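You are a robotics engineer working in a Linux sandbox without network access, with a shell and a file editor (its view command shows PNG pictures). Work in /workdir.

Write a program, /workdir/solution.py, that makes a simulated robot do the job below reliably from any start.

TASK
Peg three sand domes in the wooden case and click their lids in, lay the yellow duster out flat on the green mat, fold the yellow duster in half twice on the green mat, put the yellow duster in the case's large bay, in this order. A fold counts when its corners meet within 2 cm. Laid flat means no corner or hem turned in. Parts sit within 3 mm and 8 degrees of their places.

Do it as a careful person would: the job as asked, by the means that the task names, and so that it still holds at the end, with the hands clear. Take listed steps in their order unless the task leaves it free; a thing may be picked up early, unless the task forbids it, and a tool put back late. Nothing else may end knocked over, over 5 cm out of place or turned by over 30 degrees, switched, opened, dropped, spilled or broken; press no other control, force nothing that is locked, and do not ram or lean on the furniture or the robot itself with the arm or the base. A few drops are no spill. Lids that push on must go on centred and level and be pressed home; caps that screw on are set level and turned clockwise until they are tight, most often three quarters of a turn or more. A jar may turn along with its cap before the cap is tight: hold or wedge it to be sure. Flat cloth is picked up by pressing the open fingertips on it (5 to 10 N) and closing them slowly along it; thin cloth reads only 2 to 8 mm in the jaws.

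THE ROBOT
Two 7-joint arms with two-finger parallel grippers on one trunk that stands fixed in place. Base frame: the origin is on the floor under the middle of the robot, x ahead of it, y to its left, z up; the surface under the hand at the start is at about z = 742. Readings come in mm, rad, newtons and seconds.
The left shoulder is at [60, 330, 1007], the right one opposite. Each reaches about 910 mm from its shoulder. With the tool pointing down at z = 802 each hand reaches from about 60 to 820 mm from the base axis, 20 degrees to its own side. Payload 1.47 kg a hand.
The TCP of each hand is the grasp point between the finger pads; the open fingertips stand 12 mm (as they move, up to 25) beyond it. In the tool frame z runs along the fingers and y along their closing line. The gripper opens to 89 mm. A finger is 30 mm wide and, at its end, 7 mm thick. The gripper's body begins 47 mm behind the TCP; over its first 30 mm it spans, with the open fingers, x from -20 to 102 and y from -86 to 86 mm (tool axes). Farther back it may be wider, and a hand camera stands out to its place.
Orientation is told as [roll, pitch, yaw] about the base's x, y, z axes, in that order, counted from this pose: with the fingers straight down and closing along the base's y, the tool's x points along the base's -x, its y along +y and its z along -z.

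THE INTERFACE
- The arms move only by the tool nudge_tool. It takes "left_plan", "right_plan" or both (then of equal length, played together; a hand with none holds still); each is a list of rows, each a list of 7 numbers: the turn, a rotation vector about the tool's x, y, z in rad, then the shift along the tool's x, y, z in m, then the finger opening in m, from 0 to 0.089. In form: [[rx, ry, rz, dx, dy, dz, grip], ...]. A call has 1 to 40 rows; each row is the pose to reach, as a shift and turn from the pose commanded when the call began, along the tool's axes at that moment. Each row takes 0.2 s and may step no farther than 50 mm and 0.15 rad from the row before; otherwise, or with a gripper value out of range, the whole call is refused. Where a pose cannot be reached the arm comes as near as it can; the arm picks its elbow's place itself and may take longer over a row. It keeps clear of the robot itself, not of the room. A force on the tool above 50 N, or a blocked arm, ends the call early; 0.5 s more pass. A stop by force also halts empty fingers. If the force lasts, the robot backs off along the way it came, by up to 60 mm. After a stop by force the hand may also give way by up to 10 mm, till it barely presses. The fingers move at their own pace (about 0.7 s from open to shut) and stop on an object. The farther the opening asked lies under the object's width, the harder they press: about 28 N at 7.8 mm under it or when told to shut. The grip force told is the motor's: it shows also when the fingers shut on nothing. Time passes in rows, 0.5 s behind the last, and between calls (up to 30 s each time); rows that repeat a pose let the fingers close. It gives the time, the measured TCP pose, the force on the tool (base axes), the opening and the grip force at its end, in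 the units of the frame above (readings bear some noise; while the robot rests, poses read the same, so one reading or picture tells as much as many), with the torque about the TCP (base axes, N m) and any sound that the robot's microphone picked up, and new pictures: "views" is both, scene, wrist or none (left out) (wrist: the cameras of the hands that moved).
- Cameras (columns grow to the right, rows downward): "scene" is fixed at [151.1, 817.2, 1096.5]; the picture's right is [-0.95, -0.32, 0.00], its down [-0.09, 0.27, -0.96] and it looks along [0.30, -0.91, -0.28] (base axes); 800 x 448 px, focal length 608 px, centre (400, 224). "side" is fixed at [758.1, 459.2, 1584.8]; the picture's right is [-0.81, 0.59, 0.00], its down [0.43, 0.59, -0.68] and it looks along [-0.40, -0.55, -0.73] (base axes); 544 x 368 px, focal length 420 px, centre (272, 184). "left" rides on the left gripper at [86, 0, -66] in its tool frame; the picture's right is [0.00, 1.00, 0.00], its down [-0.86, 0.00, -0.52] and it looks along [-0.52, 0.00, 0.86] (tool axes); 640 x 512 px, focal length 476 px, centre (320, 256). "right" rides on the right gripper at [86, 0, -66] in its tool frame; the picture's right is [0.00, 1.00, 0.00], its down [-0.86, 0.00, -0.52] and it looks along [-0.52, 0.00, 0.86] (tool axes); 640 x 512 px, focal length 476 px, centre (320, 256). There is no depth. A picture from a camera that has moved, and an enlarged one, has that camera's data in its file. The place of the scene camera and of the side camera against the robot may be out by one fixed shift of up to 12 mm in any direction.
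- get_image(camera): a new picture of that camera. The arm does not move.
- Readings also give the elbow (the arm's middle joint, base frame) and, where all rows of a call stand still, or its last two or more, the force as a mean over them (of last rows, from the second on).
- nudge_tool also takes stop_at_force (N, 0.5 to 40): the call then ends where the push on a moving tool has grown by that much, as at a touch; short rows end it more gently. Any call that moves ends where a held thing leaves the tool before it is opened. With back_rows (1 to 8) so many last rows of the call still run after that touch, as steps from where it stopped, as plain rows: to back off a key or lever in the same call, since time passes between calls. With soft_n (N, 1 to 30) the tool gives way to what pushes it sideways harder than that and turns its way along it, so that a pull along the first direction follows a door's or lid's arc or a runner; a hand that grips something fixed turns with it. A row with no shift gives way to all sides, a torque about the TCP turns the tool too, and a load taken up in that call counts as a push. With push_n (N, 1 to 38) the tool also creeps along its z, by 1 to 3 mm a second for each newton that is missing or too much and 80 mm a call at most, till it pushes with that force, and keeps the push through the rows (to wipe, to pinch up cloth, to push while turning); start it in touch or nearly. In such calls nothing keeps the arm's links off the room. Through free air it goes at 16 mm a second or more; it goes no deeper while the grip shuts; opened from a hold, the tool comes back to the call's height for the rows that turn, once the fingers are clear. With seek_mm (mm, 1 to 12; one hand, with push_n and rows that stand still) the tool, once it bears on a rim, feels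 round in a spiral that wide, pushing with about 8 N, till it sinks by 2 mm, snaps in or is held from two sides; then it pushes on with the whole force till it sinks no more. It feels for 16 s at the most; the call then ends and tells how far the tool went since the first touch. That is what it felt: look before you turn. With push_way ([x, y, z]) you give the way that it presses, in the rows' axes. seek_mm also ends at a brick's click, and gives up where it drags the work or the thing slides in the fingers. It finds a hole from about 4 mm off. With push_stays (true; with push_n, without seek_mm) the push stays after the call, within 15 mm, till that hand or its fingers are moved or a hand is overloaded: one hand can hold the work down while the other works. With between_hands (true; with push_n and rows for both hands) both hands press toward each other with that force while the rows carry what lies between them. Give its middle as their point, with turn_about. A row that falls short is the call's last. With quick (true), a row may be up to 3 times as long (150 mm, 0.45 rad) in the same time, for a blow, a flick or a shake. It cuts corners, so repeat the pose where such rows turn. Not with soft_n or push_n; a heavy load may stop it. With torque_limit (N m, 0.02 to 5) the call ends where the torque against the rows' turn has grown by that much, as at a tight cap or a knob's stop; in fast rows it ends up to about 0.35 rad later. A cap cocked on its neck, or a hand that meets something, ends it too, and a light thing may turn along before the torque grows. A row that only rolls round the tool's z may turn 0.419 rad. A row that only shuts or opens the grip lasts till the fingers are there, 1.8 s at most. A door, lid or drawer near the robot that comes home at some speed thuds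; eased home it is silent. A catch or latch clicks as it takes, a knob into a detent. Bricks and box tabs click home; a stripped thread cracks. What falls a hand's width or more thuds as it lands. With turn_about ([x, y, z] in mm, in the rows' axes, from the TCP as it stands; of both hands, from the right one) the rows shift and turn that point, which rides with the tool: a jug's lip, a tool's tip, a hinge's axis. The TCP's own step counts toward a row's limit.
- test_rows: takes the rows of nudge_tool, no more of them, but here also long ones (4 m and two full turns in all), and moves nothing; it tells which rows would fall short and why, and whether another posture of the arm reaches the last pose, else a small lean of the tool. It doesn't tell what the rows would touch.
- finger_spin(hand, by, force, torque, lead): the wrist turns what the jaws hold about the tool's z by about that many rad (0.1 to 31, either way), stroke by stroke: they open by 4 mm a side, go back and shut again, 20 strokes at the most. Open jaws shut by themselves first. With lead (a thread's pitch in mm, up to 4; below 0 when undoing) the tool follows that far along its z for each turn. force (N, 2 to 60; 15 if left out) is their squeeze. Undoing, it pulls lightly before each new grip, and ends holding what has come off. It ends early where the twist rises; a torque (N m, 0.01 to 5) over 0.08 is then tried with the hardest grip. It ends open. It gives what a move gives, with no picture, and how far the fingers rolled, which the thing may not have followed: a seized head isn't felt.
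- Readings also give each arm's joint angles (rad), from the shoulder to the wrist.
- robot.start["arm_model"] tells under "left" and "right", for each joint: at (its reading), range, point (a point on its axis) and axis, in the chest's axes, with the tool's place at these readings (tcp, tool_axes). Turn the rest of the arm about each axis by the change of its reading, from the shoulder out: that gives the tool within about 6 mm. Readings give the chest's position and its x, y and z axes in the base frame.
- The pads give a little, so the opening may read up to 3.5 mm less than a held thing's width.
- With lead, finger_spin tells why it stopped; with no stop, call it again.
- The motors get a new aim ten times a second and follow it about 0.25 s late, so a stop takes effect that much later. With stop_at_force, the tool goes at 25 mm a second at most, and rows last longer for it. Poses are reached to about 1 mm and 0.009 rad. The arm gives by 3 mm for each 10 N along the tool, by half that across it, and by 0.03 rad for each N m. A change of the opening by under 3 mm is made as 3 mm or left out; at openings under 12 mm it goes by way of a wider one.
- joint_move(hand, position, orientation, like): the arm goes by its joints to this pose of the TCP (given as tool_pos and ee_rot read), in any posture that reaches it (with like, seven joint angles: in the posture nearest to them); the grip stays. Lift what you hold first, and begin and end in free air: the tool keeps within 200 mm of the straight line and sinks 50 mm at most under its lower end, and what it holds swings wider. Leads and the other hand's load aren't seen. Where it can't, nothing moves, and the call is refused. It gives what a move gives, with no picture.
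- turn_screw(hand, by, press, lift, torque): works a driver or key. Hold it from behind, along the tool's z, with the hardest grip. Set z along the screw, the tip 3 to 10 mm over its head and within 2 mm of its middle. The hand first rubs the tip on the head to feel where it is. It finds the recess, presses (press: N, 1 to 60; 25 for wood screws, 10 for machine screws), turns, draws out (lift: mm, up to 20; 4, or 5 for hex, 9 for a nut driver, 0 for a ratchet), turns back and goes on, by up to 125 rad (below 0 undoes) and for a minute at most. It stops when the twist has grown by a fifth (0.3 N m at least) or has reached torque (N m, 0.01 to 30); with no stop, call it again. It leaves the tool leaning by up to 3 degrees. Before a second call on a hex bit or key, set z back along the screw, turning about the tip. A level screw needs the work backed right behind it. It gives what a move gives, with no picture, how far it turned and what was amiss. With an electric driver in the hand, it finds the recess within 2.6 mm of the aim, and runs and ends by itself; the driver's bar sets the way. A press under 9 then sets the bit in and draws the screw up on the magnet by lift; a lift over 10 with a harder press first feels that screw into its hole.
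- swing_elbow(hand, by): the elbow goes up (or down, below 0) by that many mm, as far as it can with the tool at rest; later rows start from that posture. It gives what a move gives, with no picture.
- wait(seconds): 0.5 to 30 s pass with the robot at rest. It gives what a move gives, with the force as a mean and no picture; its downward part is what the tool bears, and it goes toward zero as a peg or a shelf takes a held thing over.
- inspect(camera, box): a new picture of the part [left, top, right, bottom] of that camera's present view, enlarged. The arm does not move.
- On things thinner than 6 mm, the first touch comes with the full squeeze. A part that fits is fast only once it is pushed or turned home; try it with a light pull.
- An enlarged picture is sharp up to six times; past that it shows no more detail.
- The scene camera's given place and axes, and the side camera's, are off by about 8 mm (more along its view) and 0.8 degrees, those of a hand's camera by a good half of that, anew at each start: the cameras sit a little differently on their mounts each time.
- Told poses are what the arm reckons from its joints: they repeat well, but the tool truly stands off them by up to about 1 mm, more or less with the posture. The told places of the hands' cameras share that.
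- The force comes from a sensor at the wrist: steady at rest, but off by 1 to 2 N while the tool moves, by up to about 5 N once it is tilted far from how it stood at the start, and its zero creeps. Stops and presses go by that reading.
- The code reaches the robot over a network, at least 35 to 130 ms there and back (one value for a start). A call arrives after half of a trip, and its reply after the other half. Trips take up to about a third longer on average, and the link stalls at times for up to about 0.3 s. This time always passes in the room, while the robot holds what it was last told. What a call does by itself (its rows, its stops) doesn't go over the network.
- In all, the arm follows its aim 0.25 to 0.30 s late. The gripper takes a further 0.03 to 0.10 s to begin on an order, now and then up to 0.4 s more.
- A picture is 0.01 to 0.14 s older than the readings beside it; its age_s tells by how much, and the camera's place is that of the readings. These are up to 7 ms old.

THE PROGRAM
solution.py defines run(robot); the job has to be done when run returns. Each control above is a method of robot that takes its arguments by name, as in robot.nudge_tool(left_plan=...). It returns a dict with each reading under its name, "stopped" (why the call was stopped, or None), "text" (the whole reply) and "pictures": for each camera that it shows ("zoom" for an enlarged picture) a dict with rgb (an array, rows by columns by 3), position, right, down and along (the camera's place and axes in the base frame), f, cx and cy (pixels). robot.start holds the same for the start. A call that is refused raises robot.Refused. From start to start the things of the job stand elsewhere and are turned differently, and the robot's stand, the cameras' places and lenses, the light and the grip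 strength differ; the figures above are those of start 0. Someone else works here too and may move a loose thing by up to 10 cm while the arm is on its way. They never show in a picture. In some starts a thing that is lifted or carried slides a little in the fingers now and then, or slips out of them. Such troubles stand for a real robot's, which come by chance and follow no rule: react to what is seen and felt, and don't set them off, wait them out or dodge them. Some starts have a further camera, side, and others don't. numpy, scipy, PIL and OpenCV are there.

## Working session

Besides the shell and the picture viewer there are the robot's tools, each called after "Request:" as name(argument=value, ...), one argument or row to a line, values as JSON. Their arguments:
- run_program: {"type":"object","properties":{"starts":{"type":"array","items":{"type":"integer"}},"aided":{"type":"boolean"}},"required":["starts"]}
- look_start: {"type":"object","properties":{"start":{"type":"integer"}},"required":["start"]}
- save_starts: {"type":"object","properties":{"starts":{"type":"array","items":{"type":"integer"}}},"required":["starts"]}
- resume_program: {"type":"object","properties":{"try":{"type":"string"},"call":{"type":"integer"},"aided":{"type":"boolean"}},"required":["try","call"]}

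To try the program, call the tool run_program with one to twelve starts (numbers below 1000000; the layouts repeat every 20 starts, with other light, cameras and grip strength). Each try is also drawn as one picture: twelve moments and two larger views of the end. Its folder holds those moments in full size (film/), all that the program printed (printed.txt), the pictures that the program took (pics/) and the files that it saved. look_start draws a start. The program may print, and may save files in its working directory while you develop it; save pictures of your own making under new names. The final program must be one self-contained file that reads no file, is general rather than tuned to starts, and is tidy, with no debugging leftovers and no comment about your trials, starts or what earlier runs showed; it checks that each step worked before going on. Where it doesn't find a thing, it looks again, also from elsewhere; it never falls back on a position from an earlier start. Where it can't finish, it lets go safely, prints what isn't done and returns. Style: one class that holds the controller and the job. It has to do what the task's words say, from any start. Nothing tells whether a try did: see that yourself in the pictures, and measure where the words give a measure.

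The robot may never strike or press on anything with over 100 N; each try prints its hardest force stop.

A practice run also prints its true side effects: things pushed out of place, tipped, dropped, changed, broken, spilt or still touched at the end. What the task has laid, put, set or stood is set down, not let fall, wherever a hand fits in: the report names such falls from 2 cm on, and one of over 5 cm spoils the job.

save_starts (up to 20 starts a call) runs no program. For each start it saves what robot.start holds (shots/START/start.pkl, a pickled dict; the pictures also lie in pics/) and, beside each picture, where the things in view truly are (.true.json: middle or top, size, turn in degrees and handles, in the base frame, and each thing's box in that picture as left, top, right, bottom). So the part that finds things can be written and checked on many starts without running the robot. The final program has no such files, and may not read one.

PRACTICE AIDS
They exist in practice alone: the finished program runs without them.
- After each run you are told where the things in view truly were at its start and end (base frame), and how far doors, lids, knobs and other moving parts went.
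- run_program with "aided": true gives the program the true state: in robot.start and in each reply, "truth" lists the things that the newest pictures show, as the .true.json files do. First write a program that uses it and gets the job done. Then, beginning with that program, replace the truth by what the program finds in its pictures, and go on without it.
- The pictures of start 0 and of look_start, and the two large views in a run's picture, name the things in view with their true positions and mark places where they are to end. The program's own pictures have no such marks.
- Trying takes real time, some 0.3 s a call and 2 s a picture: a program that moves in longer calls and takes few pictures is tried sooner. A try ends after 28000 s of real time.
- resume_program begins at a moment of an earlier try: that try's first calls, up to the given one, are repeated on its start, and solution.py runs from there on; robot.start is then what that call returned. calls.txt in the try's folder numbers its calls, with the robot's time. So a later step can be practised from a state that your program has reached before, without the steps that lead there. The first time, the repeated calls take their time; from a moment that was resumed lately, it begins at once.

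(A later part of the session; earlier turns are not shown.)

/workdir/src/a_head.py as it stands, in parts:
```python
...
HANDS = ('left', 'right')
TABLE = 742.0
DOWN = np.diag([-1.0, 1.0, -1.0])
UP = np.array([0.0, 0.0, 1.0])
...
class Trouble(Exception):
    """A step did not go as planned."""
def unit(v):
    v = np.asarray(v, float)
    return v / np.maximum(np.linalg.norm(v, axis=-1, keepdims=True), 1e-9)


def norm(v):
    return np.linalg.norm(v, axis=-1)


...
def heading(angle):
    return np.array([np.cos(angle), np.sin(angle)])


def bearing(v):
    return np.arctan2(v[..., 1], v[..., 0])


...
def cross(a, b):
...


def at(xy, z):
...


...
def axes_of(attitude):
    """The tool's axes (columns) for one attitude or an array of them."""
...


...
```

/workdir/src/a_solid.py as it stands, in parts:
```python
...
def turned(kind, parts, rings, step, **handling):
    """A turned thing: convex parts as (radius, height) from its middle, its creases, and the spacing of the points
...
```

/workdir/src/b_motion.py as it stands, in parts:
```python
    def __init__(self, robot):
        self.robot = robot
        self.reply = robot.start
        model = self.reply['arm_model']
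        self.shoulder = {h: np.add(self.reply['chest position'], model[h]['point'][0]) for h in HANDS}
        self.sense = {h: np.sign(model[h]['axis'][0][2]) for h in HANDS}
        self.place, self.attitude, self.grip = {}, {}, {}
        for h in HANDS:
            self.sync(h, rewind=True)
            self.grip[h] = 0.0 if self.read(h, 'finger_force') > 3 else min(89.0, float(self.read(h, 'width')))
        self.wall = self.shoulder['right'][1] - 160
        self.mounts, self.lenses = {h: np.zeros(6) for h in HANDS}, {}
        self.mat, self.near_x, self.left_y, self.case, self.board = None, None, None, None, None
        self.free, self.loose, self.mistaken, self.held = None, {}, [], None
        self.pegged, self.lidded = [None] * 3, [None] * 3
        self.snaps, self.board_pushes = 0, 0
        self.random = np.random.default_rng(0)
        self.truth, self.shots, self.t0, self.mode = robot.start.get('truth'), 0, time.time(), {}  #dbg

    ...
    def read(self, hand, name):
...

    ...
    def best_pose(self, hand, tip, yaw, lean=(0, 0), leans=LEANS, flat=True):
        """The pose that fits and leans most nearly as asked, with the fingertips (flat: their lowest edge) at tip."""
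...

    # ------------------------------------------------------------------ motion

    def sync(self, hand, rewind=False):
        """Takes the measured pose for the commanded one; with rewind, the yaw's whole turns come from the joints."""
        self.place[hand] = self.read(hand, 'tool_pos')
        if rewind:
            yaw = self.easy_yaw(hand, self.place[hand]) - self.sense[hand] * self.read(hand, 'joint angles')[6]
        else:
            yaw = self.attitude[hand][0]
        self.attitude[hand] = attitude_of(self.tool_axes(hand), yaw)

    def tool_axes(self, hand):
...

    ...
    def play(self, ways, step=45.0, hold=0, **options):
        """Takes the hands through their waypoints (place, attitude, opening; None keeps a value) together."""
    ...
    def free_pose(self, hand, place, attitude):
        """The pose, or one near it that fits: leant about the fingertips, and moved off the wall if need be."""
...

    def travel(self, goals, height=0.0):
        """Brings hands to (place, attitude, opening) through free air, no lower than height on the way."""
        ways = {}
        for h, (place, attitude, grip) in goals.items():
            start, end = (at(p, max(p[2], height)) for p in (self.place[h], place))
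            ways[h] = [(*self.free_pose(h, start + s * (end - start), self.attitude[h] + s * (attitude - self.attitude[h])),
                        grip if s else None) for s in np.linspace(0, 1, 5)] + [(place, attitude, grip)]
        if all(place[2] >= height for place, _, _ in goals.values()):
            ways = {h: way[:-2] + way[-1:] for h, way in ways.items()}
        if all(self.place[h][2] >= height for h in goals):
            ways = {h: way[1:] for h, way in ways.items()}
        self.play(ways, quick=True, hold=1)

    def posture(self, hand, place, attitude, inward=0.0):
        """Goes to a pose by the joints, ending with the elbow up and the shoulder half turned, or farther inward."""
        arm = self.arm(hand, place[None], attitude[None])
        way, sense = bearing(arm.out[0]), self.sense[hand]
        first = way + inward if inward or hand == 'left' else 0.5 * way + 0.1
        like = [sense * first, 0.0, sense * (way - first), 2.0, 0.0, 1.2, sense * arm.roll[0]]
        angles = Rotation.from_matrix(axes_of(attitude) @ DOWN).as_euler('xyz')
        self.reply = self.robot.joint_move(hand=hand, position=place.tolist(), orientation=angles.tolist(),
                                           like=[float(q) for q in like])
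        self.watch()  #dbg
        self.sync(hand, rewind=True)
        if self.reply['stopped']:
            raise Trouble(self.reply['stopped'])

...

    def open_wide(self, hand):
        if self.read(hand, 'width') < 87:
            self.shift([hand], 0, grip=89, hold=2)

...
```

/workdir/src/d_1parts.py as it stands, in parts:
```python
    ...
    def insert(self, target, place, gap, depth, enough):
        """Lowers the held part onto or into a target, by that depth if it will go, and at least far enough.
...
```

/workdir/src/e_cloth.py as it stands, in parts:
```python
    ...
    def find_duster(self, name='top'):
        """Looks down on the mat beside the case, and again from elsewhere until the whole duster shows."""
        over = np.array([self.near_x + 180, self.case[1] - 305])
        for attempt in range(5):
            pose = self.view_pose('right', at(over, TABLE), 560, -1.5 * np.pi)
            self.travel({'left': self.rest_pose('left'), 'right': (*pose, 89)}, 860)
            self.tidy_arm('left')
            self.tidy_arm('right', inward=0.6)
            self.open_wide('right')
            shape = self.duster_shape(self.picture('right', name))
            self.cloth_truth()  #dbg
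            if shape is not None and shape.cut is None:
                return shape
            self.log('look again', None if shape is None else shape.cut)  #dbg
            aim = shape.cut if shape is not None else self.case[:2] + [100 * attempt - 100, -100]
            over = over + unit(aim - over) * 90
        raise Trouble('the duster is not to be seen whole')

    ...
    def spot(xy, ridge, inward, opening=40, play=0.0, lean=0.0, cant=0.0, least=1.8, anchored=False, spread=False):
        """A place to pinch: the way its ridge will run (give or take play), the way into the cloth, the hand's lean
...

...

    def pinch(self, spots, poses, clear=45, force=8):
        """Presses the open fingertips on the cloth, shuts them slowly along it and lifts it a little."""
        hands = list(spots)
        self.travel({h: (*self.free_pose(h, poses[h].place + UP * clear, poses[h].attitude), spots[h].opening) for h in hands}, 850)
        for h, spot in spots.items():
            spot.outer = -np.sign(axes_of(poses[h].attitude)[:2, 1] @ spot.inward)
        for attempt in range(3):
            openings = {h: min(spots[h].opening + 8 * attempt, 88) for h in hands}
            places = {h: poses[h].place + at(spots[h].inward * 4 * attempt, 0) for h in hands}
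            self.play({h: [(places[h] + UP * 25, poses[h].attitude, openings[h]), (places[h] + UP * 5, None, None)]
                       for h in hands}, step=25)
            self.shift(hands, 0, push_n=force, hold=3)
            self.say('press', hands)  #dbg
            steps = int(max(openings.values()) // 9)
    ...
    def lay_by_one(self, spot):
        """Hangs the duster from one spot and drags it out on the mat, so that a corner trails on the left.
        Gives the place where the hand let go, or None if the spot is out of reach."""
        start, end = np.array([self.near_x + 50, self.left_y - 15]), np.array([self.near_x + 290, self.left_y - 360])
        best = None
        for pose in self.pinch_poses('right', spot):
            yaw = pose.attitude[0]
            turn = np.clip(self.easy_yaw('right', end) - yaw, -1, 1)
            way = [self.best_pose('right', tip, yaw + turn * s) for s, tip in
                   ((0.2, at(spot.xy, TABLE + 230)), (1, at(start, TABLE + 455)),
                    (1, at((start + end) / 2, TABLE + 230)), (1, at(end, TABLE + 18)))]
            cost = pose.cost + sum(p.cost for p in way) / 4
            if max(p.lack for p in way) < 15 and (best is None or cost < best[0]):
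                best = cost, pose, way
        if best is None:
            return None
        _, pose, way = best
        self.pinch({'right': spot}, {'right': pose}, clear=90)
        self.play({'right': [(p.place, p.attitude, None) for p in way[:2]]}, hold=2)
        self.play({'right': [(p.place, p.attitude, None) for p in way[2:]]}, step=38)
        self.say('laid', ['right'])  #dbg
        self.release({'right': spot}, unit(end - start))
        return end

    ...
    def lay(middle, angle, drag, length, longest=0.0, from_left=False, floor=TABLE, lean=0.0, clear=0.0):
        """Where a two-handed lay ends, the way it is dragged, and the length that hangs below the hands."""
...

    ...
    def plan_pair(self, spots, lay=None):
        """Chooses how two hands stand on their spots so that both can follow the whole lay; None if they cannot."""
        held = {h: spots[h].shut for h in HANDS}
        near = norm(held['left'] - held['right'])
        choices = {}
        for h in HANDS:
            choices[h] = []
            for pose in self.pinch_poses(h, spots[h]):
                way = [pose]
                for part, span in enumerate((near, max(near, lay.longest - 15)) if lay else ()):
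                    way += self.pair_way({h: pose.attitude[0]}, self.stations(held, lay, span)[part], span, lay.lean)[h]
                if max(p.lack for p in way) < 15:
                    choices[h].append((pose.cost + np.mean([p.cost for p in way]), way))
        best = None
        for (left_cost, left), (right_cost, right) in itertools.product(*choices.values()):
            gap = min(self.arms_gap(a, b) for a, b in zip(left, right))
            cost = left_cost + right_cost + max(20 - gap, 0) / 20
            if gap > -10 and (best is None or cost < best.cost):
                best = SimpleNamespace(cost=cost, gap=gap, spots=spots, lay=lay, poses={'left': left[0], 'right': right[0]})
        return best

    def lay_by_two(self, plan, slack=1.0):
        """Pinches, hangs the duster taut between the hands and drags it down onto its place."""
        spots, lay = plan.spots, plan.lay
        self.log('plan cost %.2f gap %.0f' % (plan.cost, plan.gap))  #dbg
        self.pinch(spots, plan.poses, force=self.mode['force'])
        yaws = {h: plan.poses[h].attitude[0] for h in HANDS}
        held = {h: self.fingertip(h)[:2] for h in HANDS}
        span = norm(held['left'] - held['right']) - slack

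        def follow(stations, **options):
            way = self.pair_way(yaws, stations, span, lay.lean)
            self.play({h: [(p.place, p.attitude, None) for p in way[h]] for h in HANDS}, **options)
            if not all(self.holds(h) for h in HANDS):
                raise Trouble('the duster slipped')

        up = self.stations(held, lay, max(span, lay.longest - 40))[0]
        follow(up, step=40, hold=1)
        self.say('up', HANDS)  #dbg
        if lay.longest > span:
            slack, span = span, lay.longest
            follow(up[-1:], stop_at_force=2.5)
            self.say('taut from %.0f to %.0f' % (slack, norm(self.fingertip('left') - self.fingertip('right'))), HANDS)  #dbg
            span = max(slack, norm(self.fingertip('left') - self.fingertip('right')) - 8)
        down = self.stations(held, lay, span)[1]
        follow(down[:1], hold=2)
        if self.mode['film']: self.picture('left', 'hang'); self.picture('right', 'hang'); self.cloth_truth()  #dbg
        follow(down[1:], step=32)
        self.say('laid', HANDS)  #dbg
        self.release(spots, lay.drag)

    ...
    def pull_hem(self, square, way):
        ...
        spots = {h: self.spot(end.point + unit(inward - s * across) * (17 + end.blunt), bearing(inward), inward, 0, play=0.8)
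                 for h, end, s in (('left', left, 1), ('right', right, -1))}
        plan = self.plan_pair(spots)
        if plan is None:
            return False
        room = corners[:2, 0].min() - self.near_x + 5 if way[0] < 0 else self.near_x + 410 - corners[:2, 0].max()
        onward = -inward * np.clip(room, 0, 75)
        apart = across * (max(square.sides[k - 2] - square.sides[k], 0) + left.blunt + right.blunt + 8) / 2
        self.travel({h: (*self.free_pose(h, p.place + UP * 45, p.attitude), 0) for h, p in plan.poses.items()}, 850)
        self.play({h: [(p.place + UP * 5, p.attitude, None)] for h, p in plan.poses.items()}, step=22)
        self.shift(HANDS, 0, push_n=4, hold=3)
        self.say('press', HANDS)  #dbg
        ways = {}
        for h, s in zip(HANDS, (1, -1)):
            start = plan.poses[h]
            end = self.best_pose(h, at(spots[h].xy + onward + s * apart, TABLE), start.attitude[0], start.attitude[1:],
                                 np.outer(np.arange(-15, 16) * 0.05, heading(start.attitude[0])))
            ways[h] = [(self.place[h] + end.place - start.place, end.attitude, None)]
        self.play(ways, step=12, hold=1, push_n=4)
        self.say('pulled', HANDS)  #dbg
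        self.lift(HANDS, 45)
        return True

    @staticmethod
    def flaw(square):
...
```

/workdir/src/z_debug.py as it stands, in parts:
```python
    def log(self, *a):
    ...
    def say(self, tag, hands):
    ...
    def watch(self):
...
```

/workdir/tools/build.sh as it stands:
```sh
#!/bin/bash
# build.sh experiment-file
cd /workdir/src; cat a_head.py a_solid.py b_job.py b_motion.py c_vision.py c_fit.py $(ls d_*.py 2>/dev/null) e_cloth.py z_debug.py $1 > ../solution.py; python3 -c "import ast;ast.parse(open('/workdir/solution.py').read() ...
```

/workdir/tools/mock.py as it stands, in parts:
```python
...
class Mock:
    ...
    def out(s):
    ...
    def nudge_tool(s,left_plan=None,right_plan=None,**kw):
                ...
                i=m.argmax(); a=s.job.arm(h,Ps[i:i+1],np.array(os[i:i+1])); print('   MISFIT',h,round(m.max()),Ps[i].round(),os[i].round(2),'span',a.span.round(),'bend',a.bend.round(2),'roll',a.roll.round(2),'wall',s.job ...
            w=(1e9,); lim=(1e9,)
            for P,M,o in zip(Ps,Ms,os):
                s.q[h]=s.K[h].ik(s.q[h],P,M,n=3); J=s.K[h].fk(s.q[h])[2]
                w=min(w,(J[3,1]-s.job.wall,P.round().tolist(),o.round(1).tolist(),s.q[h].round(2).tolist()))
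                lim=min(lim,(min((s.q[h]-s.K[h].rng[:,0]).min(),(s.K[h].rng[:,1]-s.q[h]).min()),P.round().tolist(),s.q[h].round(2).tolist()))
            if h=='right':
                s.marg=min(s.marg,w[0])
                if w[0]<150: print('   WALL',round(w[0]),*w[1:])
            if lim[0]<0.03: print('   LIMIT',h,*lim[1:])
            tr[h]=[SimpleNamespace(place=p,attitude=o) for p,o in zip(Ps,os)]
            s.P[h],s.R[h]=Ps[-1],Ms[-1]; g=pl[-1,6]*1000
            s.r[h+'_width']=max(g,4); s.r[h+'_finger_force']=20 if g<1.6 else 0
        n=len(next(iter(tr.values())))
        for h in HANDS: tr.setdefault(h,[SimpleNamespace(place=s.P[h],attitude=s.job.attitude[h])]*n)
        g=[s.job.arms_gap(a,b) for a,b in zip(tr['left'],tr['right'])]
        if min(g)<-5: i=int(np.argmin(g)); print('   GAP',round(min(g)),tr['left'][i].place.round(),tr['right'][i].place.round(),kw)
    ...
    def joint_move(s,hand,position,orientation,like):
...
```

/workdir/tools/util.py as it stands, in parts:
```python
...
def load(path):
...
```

```bash
cd /workdir; python3 - <<'E'
def rep(a,b,cnt=1):
    global s
    assert a in s,a
    s=s.replace(a,b,cnt)
def between(a,b,new):
    global s
    i=s.index(a); j=s.index(b,i); s=s[:i]+new+s[j:]
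p='src/b_motion.py'; s=open(p).read()
rep('''        self.place, self.attitude, self.grip = {}, {}, {}
''','''        self.right_arm = SimpleNamespace(**{k: np.array(v, float) for k, v in model['right'].items()})
        self.place, self.attitude, self.grip = {}, {}, {}
''')
rep('''    # ------------------------------------------------------------------ motion
''','''    def right_chain(self, joints):
        """The right arm's TCP, tool axes, elbow and Jacobian for an array of joint angles."""
        model = self.right_arm
        turn, shift = np.tile(np.eye(3), (len(joints), 1, 1)), np.tile(self.robot.start['chest position'], (len(joints), 1))
        points, axes = [], []
        for point, axis, change in zip(model.point, unit(model.axis), (joints - model.at).T):
            points.append(turn @ point + shift)
            axes.append(turn @ axis)
            turn = turn @ Rotation.from_rotvec(np.outer(change, axis)).as_matrix()
            shift = points[-1] - turn @ point
        tcp = turn @ model.tcp + shift
        jacobian = np.concatenate([np.cross(axes, tcp - points) / 1000, axes], 2).transpose(1, 2, 0)
        return tcp, turn @ model.tool_axes.T, points[3], jacobian

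    def right_joints(self, joints, place, axes):
        """The joint angles at which the right arm reaches a pose nearby; like the arm, it changes them least."""
        for _ in range(2):
            tcp, tool, elbow, jacobian = self.right_chain(joints)
            error = np.c_[(place - tcp) / 1000, Rotation.from_matrix(axes @ tool.transpose(0, 2, 1)).as_rotvec()]
            inverse = jacobian.transpose(0, 2, 1) @ np.linalg.inv(jacobian @ jacobian.transpose(0, 2, 1) + 1e-5 * np.eye(6))
            joints = joints + (inverse @ error[..., None])[..., 0]
        return joints, elbow

    def elbow_room(self, joints, way):
        """How far each of these postures keeps the right elbow off the wall, and the joints off their limits,
        while the hand follows the way."""
        room = np.full(len(joints), np.inf)
        way = [(self.place['right'], self.attitude['right'])] + way
        for (a, u), (b, v) in zip(way, way[1:]):
            for s in np.linspace(0, 1, 2 + int(norm(b - a) / 30 + norm(v - u) / 0.15))[1:]:
                joints, elbow = self.right_joints(joints, a + s * (b - a), axes_of(u + s * (v - u)))
                limits = np.minimum(joints - self.right_arm.range[:, 0], self.right_arm.range[:, 1] - joints).min(1)
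                room = np.min([room, elbow[:, 1] - self.wall - 140, 25 + 100 * limits, elbow[:, 2] - TABLE - 250], 0)
        return room

    # ------------------------------------------------------------------ motion

    def mind_elbow(self, way):
        """Swivels the right arm about its resting hand where its elbow would else come near the wall on that way."""
        place, axes = self.place['right'], axes_of(self.attitude['right'])
        postures = [self.read('right', 'joint angles')[None]]
        if self.elbow_room(postures[0], way)[0] > 18:
            return
        for end in (0, -1):
            onward = np.array([2 * end + 1, 0, 0, 0, 0, 0, 0])
            for _ in range(12):
                free = np.linalg.svd(self.right_chain(postures[end])[3][0])[2][-1]
                onward = free * np.sign(free @ onward)
                postures.insert(end * -len(postures), self.right_joints(postures[end] + 0.2 * onward, place, axes)[0])
        postures = np.concatenate(postures)
        room = self.elbow_room(postures, way)
        room = np.minimum(room[1:-1], (room[:-2] + room[2:]) / 2)
        steps = int(np.argmax(np.minimum(room, 35) - 0.7 * abs(np.arange(-11, 12)))) - 11
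        self.log('elbow', steps, np.round(room[[11, 11 + steps]]))  #dbg
        for k in np.linspace(0, steps, 1 + (abs(steps) + 2) // 3)[1:]:
            self.move_joints('right', place, axes, postures[12 + round(k)])
        if steps: self.log('   joints off', np.round(self.read('right', 'joint angles') - postures[12 + steps], 2).tolist())  #dbg
''')
rep('''        self.play(ways, quick=True, hold=1)
''','''        if 'right' in ways:
            self.mind_elbow([pose[:2] for pose in ways['right']])
        self.play(ways, quick=True, hold=1)
''')
between("    def posture(","    def open_wide",'''    def move_joints(self, hand, place, axes, like):
        self.reply = self.robot.joint_move(hand=hand, position=place.tolist(), like=[float(q) for q in like],
                                           orientation=Rotation.from_matrix(axes @ DOWN).as_euler('xyz').tolist())
        self.watch()  #dbg
        self.sync(hand, rewind=True)
        if self.reply['stopped']:
            raise Trouble(self.reply['stopped'])

    def posture(self, hand, place, attitude):
        """Goes to a pose by the joints, ending with the elbow up and the shoulder half turned."""
        arm = self.arm(hand, place[None], attitude[None])
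        way, sense = bearing(arm.out[0]), self.sense[hand]
        first = 0.5 * way + 0.1 if hand == 'right' else way
        self.move_joints(hand, place, axes_of(attitude), [sense * first, 0, sense * (way - first), 2, 0, 1.2, sense * arm.roll[0]])

    def tidy_arm(self, hand):
        """Brings an elbow that has strayed sideways or down back up."""
        place, attitude = self.place[hand], self.attitude[hand]
        strayed = norm(self.read(hand, 'elbow') - self.arm(hand, place[None], attitude[None]).elbow[0])
        if strayed > 90 or abs(self.read(hand, 'joint angles')[0]) > 1.4:
            self.posture(hand, place, attitude)

''')
open(p,'w').write(s)

p='src/e_cloth.py'; s=open(p).read()
rep('''            self.tidy_arm('left')
            self.tidy_arm('right', inward=0.6)
''','''            for h in HANDS:
                self.tidy_arm(h)
''')
between("    def pinch(self","        for h, spot in spots.items():\n            spot.outer",'''    def hover(self, spots, ways, clear=45):
        """Brings the hands over the first poses of their ways, ready to follow them."""
        self.travel({h: (*self.free_pose(h, way[0].place + UP * clear, way[0].attitude), spots[h].opening) for h, way in ways.items()}, 850)
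        self.mind_elbow([(pose.place, pose.attitude) for pose in ways['right']])

    def pinch(self, spots, ways, clear=45, force=8):
        """Presses the open fingertips on the cloth, shuts them slowly along it and lifts it a little."""
        hands, poses = list(spots), {h: way[0] for h, way in ways.items()}
        self.hover(spots, ways, clear)
''')
rep("{'right': pose}, clear=90)","{'right': [pose] + way}, clear=90)")
rep("poses={'left': left[0], 'right': right[0]})","ways={'left': left, 'right': right})")
rep("self.pinch(spots, plan.poses,","self.pinch(spots, plan.ways,")
rep("plan.poses[h].attitude[0]","plan.ways[h][0].attitude[0]")
between("        self.travel({h: (*self.free_pose(h, p.place + UP * 45","        self.say('pulled'",'''        for h, s in zip(HANDS, (1, -1)):
            attitude = plan.ways[h][0].attitude
            plan.ways[h].append(self.best_pose(h, at(spots[h].xy + onward + s * apart, TABLE), attitude[0], attitude[1:],
                                               np.outer(np.arange(-15, 16) * 0.05, heading(attitude[0]))))
        self.hover(spots, plan.ways)
        self.play({h: [(start.place + UP * 5, start.attitude, None)] for h, (start, _) in plan.ways.items()}, step=22)
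        self.shift(HANDS, 0, push_n=4, hold=3)
        self.say('press', HANDS)  #dbg
        self.play({h: [(self.place[h] + end.place - start.place, end.attitude, None)] for h, (start, end) in plan.ways.items()},
                  step=12, hold=1, push_n=4)
''')
open(p,'w').write(s)
p='tools/mock.py'; s=open(p).read()
rep("if w[0]<150","if w[0]<146"); open(p,'w').write(s)
E
python3 -c "
import pickle;print(pickle.load(open('/workdir/shots/0/start.pkl','rb'))['arm_model']['right'].keys())"
tools/build.sh x_full.py; python3 tools/mock.py 6 15 9 2>&1 | grep -v "ROUND\|plan cost\| hem \|joints off\|SHAPE" | cut -c1-200
```

```text
dict_keys(['at', 'range', 'point', 'axis', 'slides', 'tcp', 'tool_axes'])
===== 6 [440.0, 0.0, 754.0]
   2.3 DO one
  24.1 DO ends
  47.5 DO hem+1
  72.4 DO hem-1
 105.2 DO pull
 115.6 DO pull
 118.1 DO hem+1
 142.4 DO hem-1
 167.3 FLAT
 167.3 first fold [ 480. -220.] 2.7 [2.4  5.59 5.84]
   LIMIT left [275.0, -308.0, 941.0] [0.17, 0.84, 1.15, 1.84, 0.25, 0.35, 3.42]
   LIMIT left [275.0, -308.0, 941.0] [0.17, 0.84, 1.15, 1.84, 0.25, 0.35, 3.42]
   LIMIT left [284.0, -290.0, 918.0] [0.12, 0.87, 1.15, 1.88, 0.24, 0.36, 3.38]
   LIMIT left [352.0, -143.0, 774.0] [0.03, 0.75, 0.88, 2.14, 0.1, 0.28, 3.31]
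   LIMIT left [352.0, -143.0, 775.0] [0.03, 0.74, 0.88, 2.14, 0.1, 0.28, 3.31]
   LIMIT left [361.0, -124.0, 823.0] [-0.12, 0.63, 1.0, 2.18, 0.14, 0.4, 3.3]
   LIMIT left [361.0, -123.0, 859.0] [-0.25, 0.58, 1.13, 2.2, 0.2, 0.43, 3.27]
cpu 7.891080379486084 margin 265.8069489820824
===== 15 [540.0, 200.0, 754.0]
   2.3 DO one
   4.6 elbow -4 [-14.  49.]
  23.9 DO ends
   WALL 119 [398.0, -401.0, 828.0] [-4.7, 0.0, -0.6] [1.21, -0.17, -1.11, 2.62, -0.97, 0.96, 2.41]
  44.6 elbow 11 [-29.  35.]
  47.1 DO hem+1
  47.1 elbow -4 [-43.  39.]
  50.4 elbow -10 [ 5. 38.]
  72.2 DO hem-1
  96.5 elbow -3 [-8. 39.]
 104.4 DO pull
 106.9 elbow -11 [18. 86.]
 114.8 DO pull
 117.3 DO hem+1
 117.3 elbow -2 [ 8. 39.]
 141.6 DO hem-1
 141.6 elbow 6 [ 8. 35.]
 144.1 elbow 9 [-14.  71.]
 165.9 FLAT
 165.9 first fold [580. -20.] 2.7 [1.1  1.1  1.11]
 169.2 elbow -2 [13. 36.]
   MISFIT right 14 [723. -63. 779.] [-0.44  0.    0.  ] span [639.] bend [1.22] roll [-2.32] wall [0.] {}
   MISFIT right 17 [723. -63. 824.] [-0.44  0.    0.  ] span [642.] bend [1.32] roll [-2.32] wall [0.] {}
 205.6 elbow -4 [15. 47.]
cpu 10.290509700775146 margin 119.34109177421061
===== 9 [390.0, 150.0, 754.0]
   2.3 DO one
  23.7 DO ends
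  46.9 DO hem+1
  72.0 DO hem-1
  98.8 elbow -2 [17. 50.]
 104.2 DO pull
 114.6 DO pull
 117.1 DO hem+1
 141.4 DO hem-1
 165.7 FLAT
 165.7 first fold [545. -70.] 2.7 [1.1  1.11 1.12]
cpu 8.615145206451416 margin 156.3829491942904
```

```bash
cd /workdir; python3 - <<'E'
def rep(a,b,cnt=1):
    global s
    assert a in s,a
    s=s.replace(a,b,cnt)
def between(a,b,new):
    global s
    i=s.index(a); j=s.index(b,i); s=s[:i]+new+s[j:]
p='src/b_motion.py'; s=open(p).read()
rep('''        self.right_arm = SimpleNamespace(**{k: np.array(v, float) for k, v in model['right'].items()})
''','''        self.links = {h: SimpleNamespace(**{k: np.array(v, float) for k, v in model[h].items()}) for h in HANDS}
''')
between("    def right_chain(","    def sync(",'''    def chain(self, hand, joints):
        """The TCP, the tool's axes, the elbow and the Jacobian for an array of joint angles."""
        links = self.links[hand]
        turn, shift = np.tile(np.eye(3), (len(joints), 1, 1)), self.shoulder[hand] - links.point[0]
        points, axes = [], []
        for point, axis, change in zip(links.point, unit(links.axis), (joints - links.at).T):
            points.append(turn @ point + shift)
            axes.append(turn @ axis)
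            turn = turn @ Rotation.from_rotvec(np.outer(change, axis)).as_matrix()
            shift = points[-1] - turn @ point
        tcp = turn @ links.tcp + shift
        jacobian = np.concatenate([np.cross(axes, tcp - points) / 1000, axes], 2).transpose(1, 2, 0)
        return tcp, turn @ links.tool_axes.T, points[3], jacobian

    def reach(self, hand, joints, place, axes):
        """The joint angles and the elbow with which an arm reaches a pose nearby; like the arm, it changes them least."""
        for _ in range(2):
            tcp, tool, elbow, jacobian = self.chain(hand, joints)
            error = np.c_[(place - tcp) / 1000, Rotation.from_matrix(axes @ tool.transpose(0, 2, 1)).as_rotvec()]
            inverse = jacobian.transpose(0, 2, 1) @ np.linalg.inv(jacobian @ jacobian.transpose(0, 2, 1) + 1e-5 * np.eye(6))
            joints = joints + (inverse @ error[..., None])[..., 0]
        return joints, elbow

    def elbow_room(self, hand, joints, way):
        """How far each of these postures keeps the elbow off the wall and high up, and the joints off their limits,
        while the hand follows the way."""
        room, (low, high) = np.full(len(joints), np.inf), self.links[hand].range.T
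        for (a, u), (b, v) in zip([(self.place[hand], self.attitude[hand])] + way, way):
            for s in np.linspace(0, 1, 2 + int(norm(b - a) / 30 + norm(v - u) / 0.15))[1:]:
                joints, elbow = self.reach(hand, joints, a + s * (b - a), axes_of(u + s * (v - u)))
                room = np.min([room, elbow[:, 1] - self.wall - 140, elbow[:, 2] - TABLE - 220, abs(elbow[:, 1]) - 60,
                               15 + 100 * np.minimum(joints - low, high - joints).min(1)], 0)
        return room

    # ------------------------------------------------------------------ motion

    def mind_elbow(self, hand, way):
        """Swivels an arm about its resting hand where the posture that it has leaves too little room on that way."""
        place, axes = self.place[hand], axes_of(self.attitude[hand])
        postures = [self.read(hand, 'joint angles')[None]]
        if self.elbow_room(hand, postures[0], way)[0] > 18:
            return
        for sign in (1, -1):
            onward = sign * np.eye(7)[0]
            for _ in range(12):
                free = np.linalg.svd(self.chain(hand, postures[-1])[3][0])[2][-1]
                onward = free * np.sign(free @ onward)
                postures.append(self.reach(hand, postures[-1] + 0.2 * onward, place, axes)[0])
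            postures.reverse()
        postures = np.concatenate(postures)
        room = self.elbow_room(hand, postures, way)
        room = np.minimum(room[1:-1], (room[:-2] + room[2:]) / 2)
        steps = int(np.argmax(np.minimum(room, 35) - 0.7 * abs(np.arange(-11, 12)))) - 11
        self.log('elbow', hand, steps, np.round(room[[11, 11 + steps]]))  #dbg
        for k in np.linspace(0, steps, 1 + (abs(steps) + 2) // 3)[1:]:
            self.move_joints(hand, place, axes, postures[12 + round(k)])
        if steps: self.log('   joints off', np.round(self.read(hand, 'joint angles') - postures[12 + steps], 2).tolist())  #dbg

''')
rep('''        if 'right' in ways:
            self.mind_elbow([pose[:2] for pose in ways['right']])
''','''        for h, way in ways.items():
            self.mind_elbow(h, [pose[:2] for pose in way])
''')
open(p,'w').write(s)
p='src/e_cloth.py'; s=open(p).read()
rep('''        self.mind_elbow([(pose.place, pose.attitude) for pose in ways['right']])
''','''        for h, way in ways.items():
            self.mind_elbow(h, [(pose.place, pose.attitude) for pose in way] + [(way[-1].place + UP * 60, way[-1].attitude)])
''')
rep("max(near, lay.longest - 15)","max(near, lay.longest - 8)")
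open(p,'w').write(s)
E
tools/build.sh x_full.py; R=diag python3 tools/mock.py 6 15 13 2>&1 | grep -v "ROUND\|plan cost\| hem \|joints off\|SHAPE" | cut -c1-200;  R=along python3 tools/mock.py 6 14 2>&1 | grep -v "ROUND\|plan cost\| hem \|joints off\|SHAPE\|DO pull" | cut -c1-200
```

```text
===== 6 [440.0, 0.0, 754.0]
   2.3 DO one
  24.1 DO ends
  47.5 DO hem+1
  71.6 DO hem-1
 103.8 DO pull
 114.2 DO pull
 116.7 DO hem+1
 141.0 DO hem-1
 165.3 FLAT
 165.3 first fold [ 480. -220.] 2.7 [2.4  5.59 5.84]
 167.8 elbow left 5 [ 8. 35.]
cpu 8.585765361785889 margin 265.8069489820824
===== 15 [540.0, 200.0, 754.0]
   2.3 DO one
   4.6 elbow right 4 [-14.  47.]
  23.9 DO ends
  26.4 elbow right 2 [-12.  63.]
  47.1 DO hem+1
  50.4 elbow right 3 [-14.  20.]
  72.2 DO hem-1
  72.2 elbow right 8 [ 2. 43.]
  74.7 elbow right -7 [-76.  68.]
   MISFIT right 14 [ 397. -298.  815.] [-3.93 -0.   -0.  ] span [268.] bend [0.59] roll [0.88] wall [14.] {}
  96.5 elbow right 2 [ 4. 34.]
 104.4 DO pull
 109.4 elbow right 6 [-5. 50.]
 114.8 DO pull
 117.3 DO hem+1
 117.3 elbow right 3 [-2. 44.]
 141.6 DO hem-1
 141.6 elbow right 7 [-3. 39.]
 144.1 elbow right -8 [-60.  68.]
   MISFIT right 14 [ 397. -298.  815.] [-3.93 -0.   -0.  ] span [268.] bend [0.59] roll [0.88] wall [14.] {}
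 165.9 FLAT
 165.9 first fold [580. -20.] 2.7 [1.1  1.1  1.11]
 169.2 elbow right 2 [13. 36.]
   MISFIT right 14 [723. -63. 779.] [-0.44  0.    0.  ] span [639.] bend [1.22] roll [-2.32] wall [0.] {}
   MISFIT right 17 [723. -63. 824.] [-0.44  0.    0.  ] span [642.] bend [1.32] roll [-2.32] wall [0.] {}
 205.6 elbow right 4 [15. 42.]
cpu 11.074445009231567 margin 159.6655729669149
===== 13 [490.0, 50.0, 754.0]
   2.3 DO one
  23.9 DO ends
  47.1 DO hem+1
  71.2 DO hem-1
 103.6 DO pull
 114.0 DO pull
 116.5 DO hem+1
 140.8 DO hem-1
 165.3 FLAT
 165.3 first fold [ 530. -170.] 2.7 [2.1  5.44 5.46]
 167.8 elbow left 7 [-17.  36.]
cpu 9.123612642288208 margin 203.36985417636242
===== 6 [440.0, 0.0, 754.0]
   2.3 DO one
  24.1 DO ends
  47.5 DO hem+1
  71.8 DO hem-1
 116.9 DO hem+1
   MISFIT left 14 [ 655. -185.  777.] [-4.71  0.2  -0.25] span [639.] bend [0.84] roll [0.91] wall [0.] {'push_n': 4}
   MISFIT left 14 [ 655. -185.  822.] [-4.71  0.2  -0.25] span [639.] bend [0.92] roll [0.91] wall [0.] {}
 141.2 DO hem-1
 165.5 FLAT
 165.5 first fold [ 480. -220.] 2.7 [2.4  5.59 5.84]
cpu 8.274671077728271 margin 265.8069489820824
===== 14 [440.0, 200.0, 754.0]
   2.3 DO one
   4.6 elbow right 4 [-12.  49.]
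  23.7 DO ends
  26.2 elbow right 2 [-17.  62.]
  46.9 DO hem+1
  71.4 DO hem-1
  74.7 elbow right -1 [12. 17.]
   MISFIT right 14 [ 391. -285.  815.] [-1.57  0.    0.  ] span [264.] bend [0.59] roll [-1.44] wall [14.] {}
  97.3 elbow right 4 [-27.  39.]
 107.7 elbow right 11 [17. 47.]
 118.1 DO hem+1
 118.1 elbow right 4 [-14.  46.]
   MISFIT left 14 [722.   8. 772.] [-4.71  0.1   0.  ] span [639.] bend [1.1] roll [1.08] wall [0.] {'push_n': 4}
   MISFIT left 15 [722.   8. 817.] [-4.71  0.1   0.  ] span [640.] bend [1.19] roll [1.09] wall [0.] {}
 144.0 DO hem-1
 144.0 elbow right 9 [-30.  35.]
 147.3 elbow right -8 [-66.  68.]
   MISFIT right 14 [ 391. -285.  815.] [-1.57  0.   -0.  ] span [264.] bend [0.59] roll [-1.44] wall [14.] {}
 166.6 elbow right 3 [ 9. 38.]
 169.9 FLAT
 169.9 first fold [570. -20.] 2.7 [1.1  1.11 1.12]
 173.2 elbow right 2 [14. 35.]
 209.6 elbow right 4 [16. 42.]
cpu 10.863283395767212 margin 157.91302797677957
```

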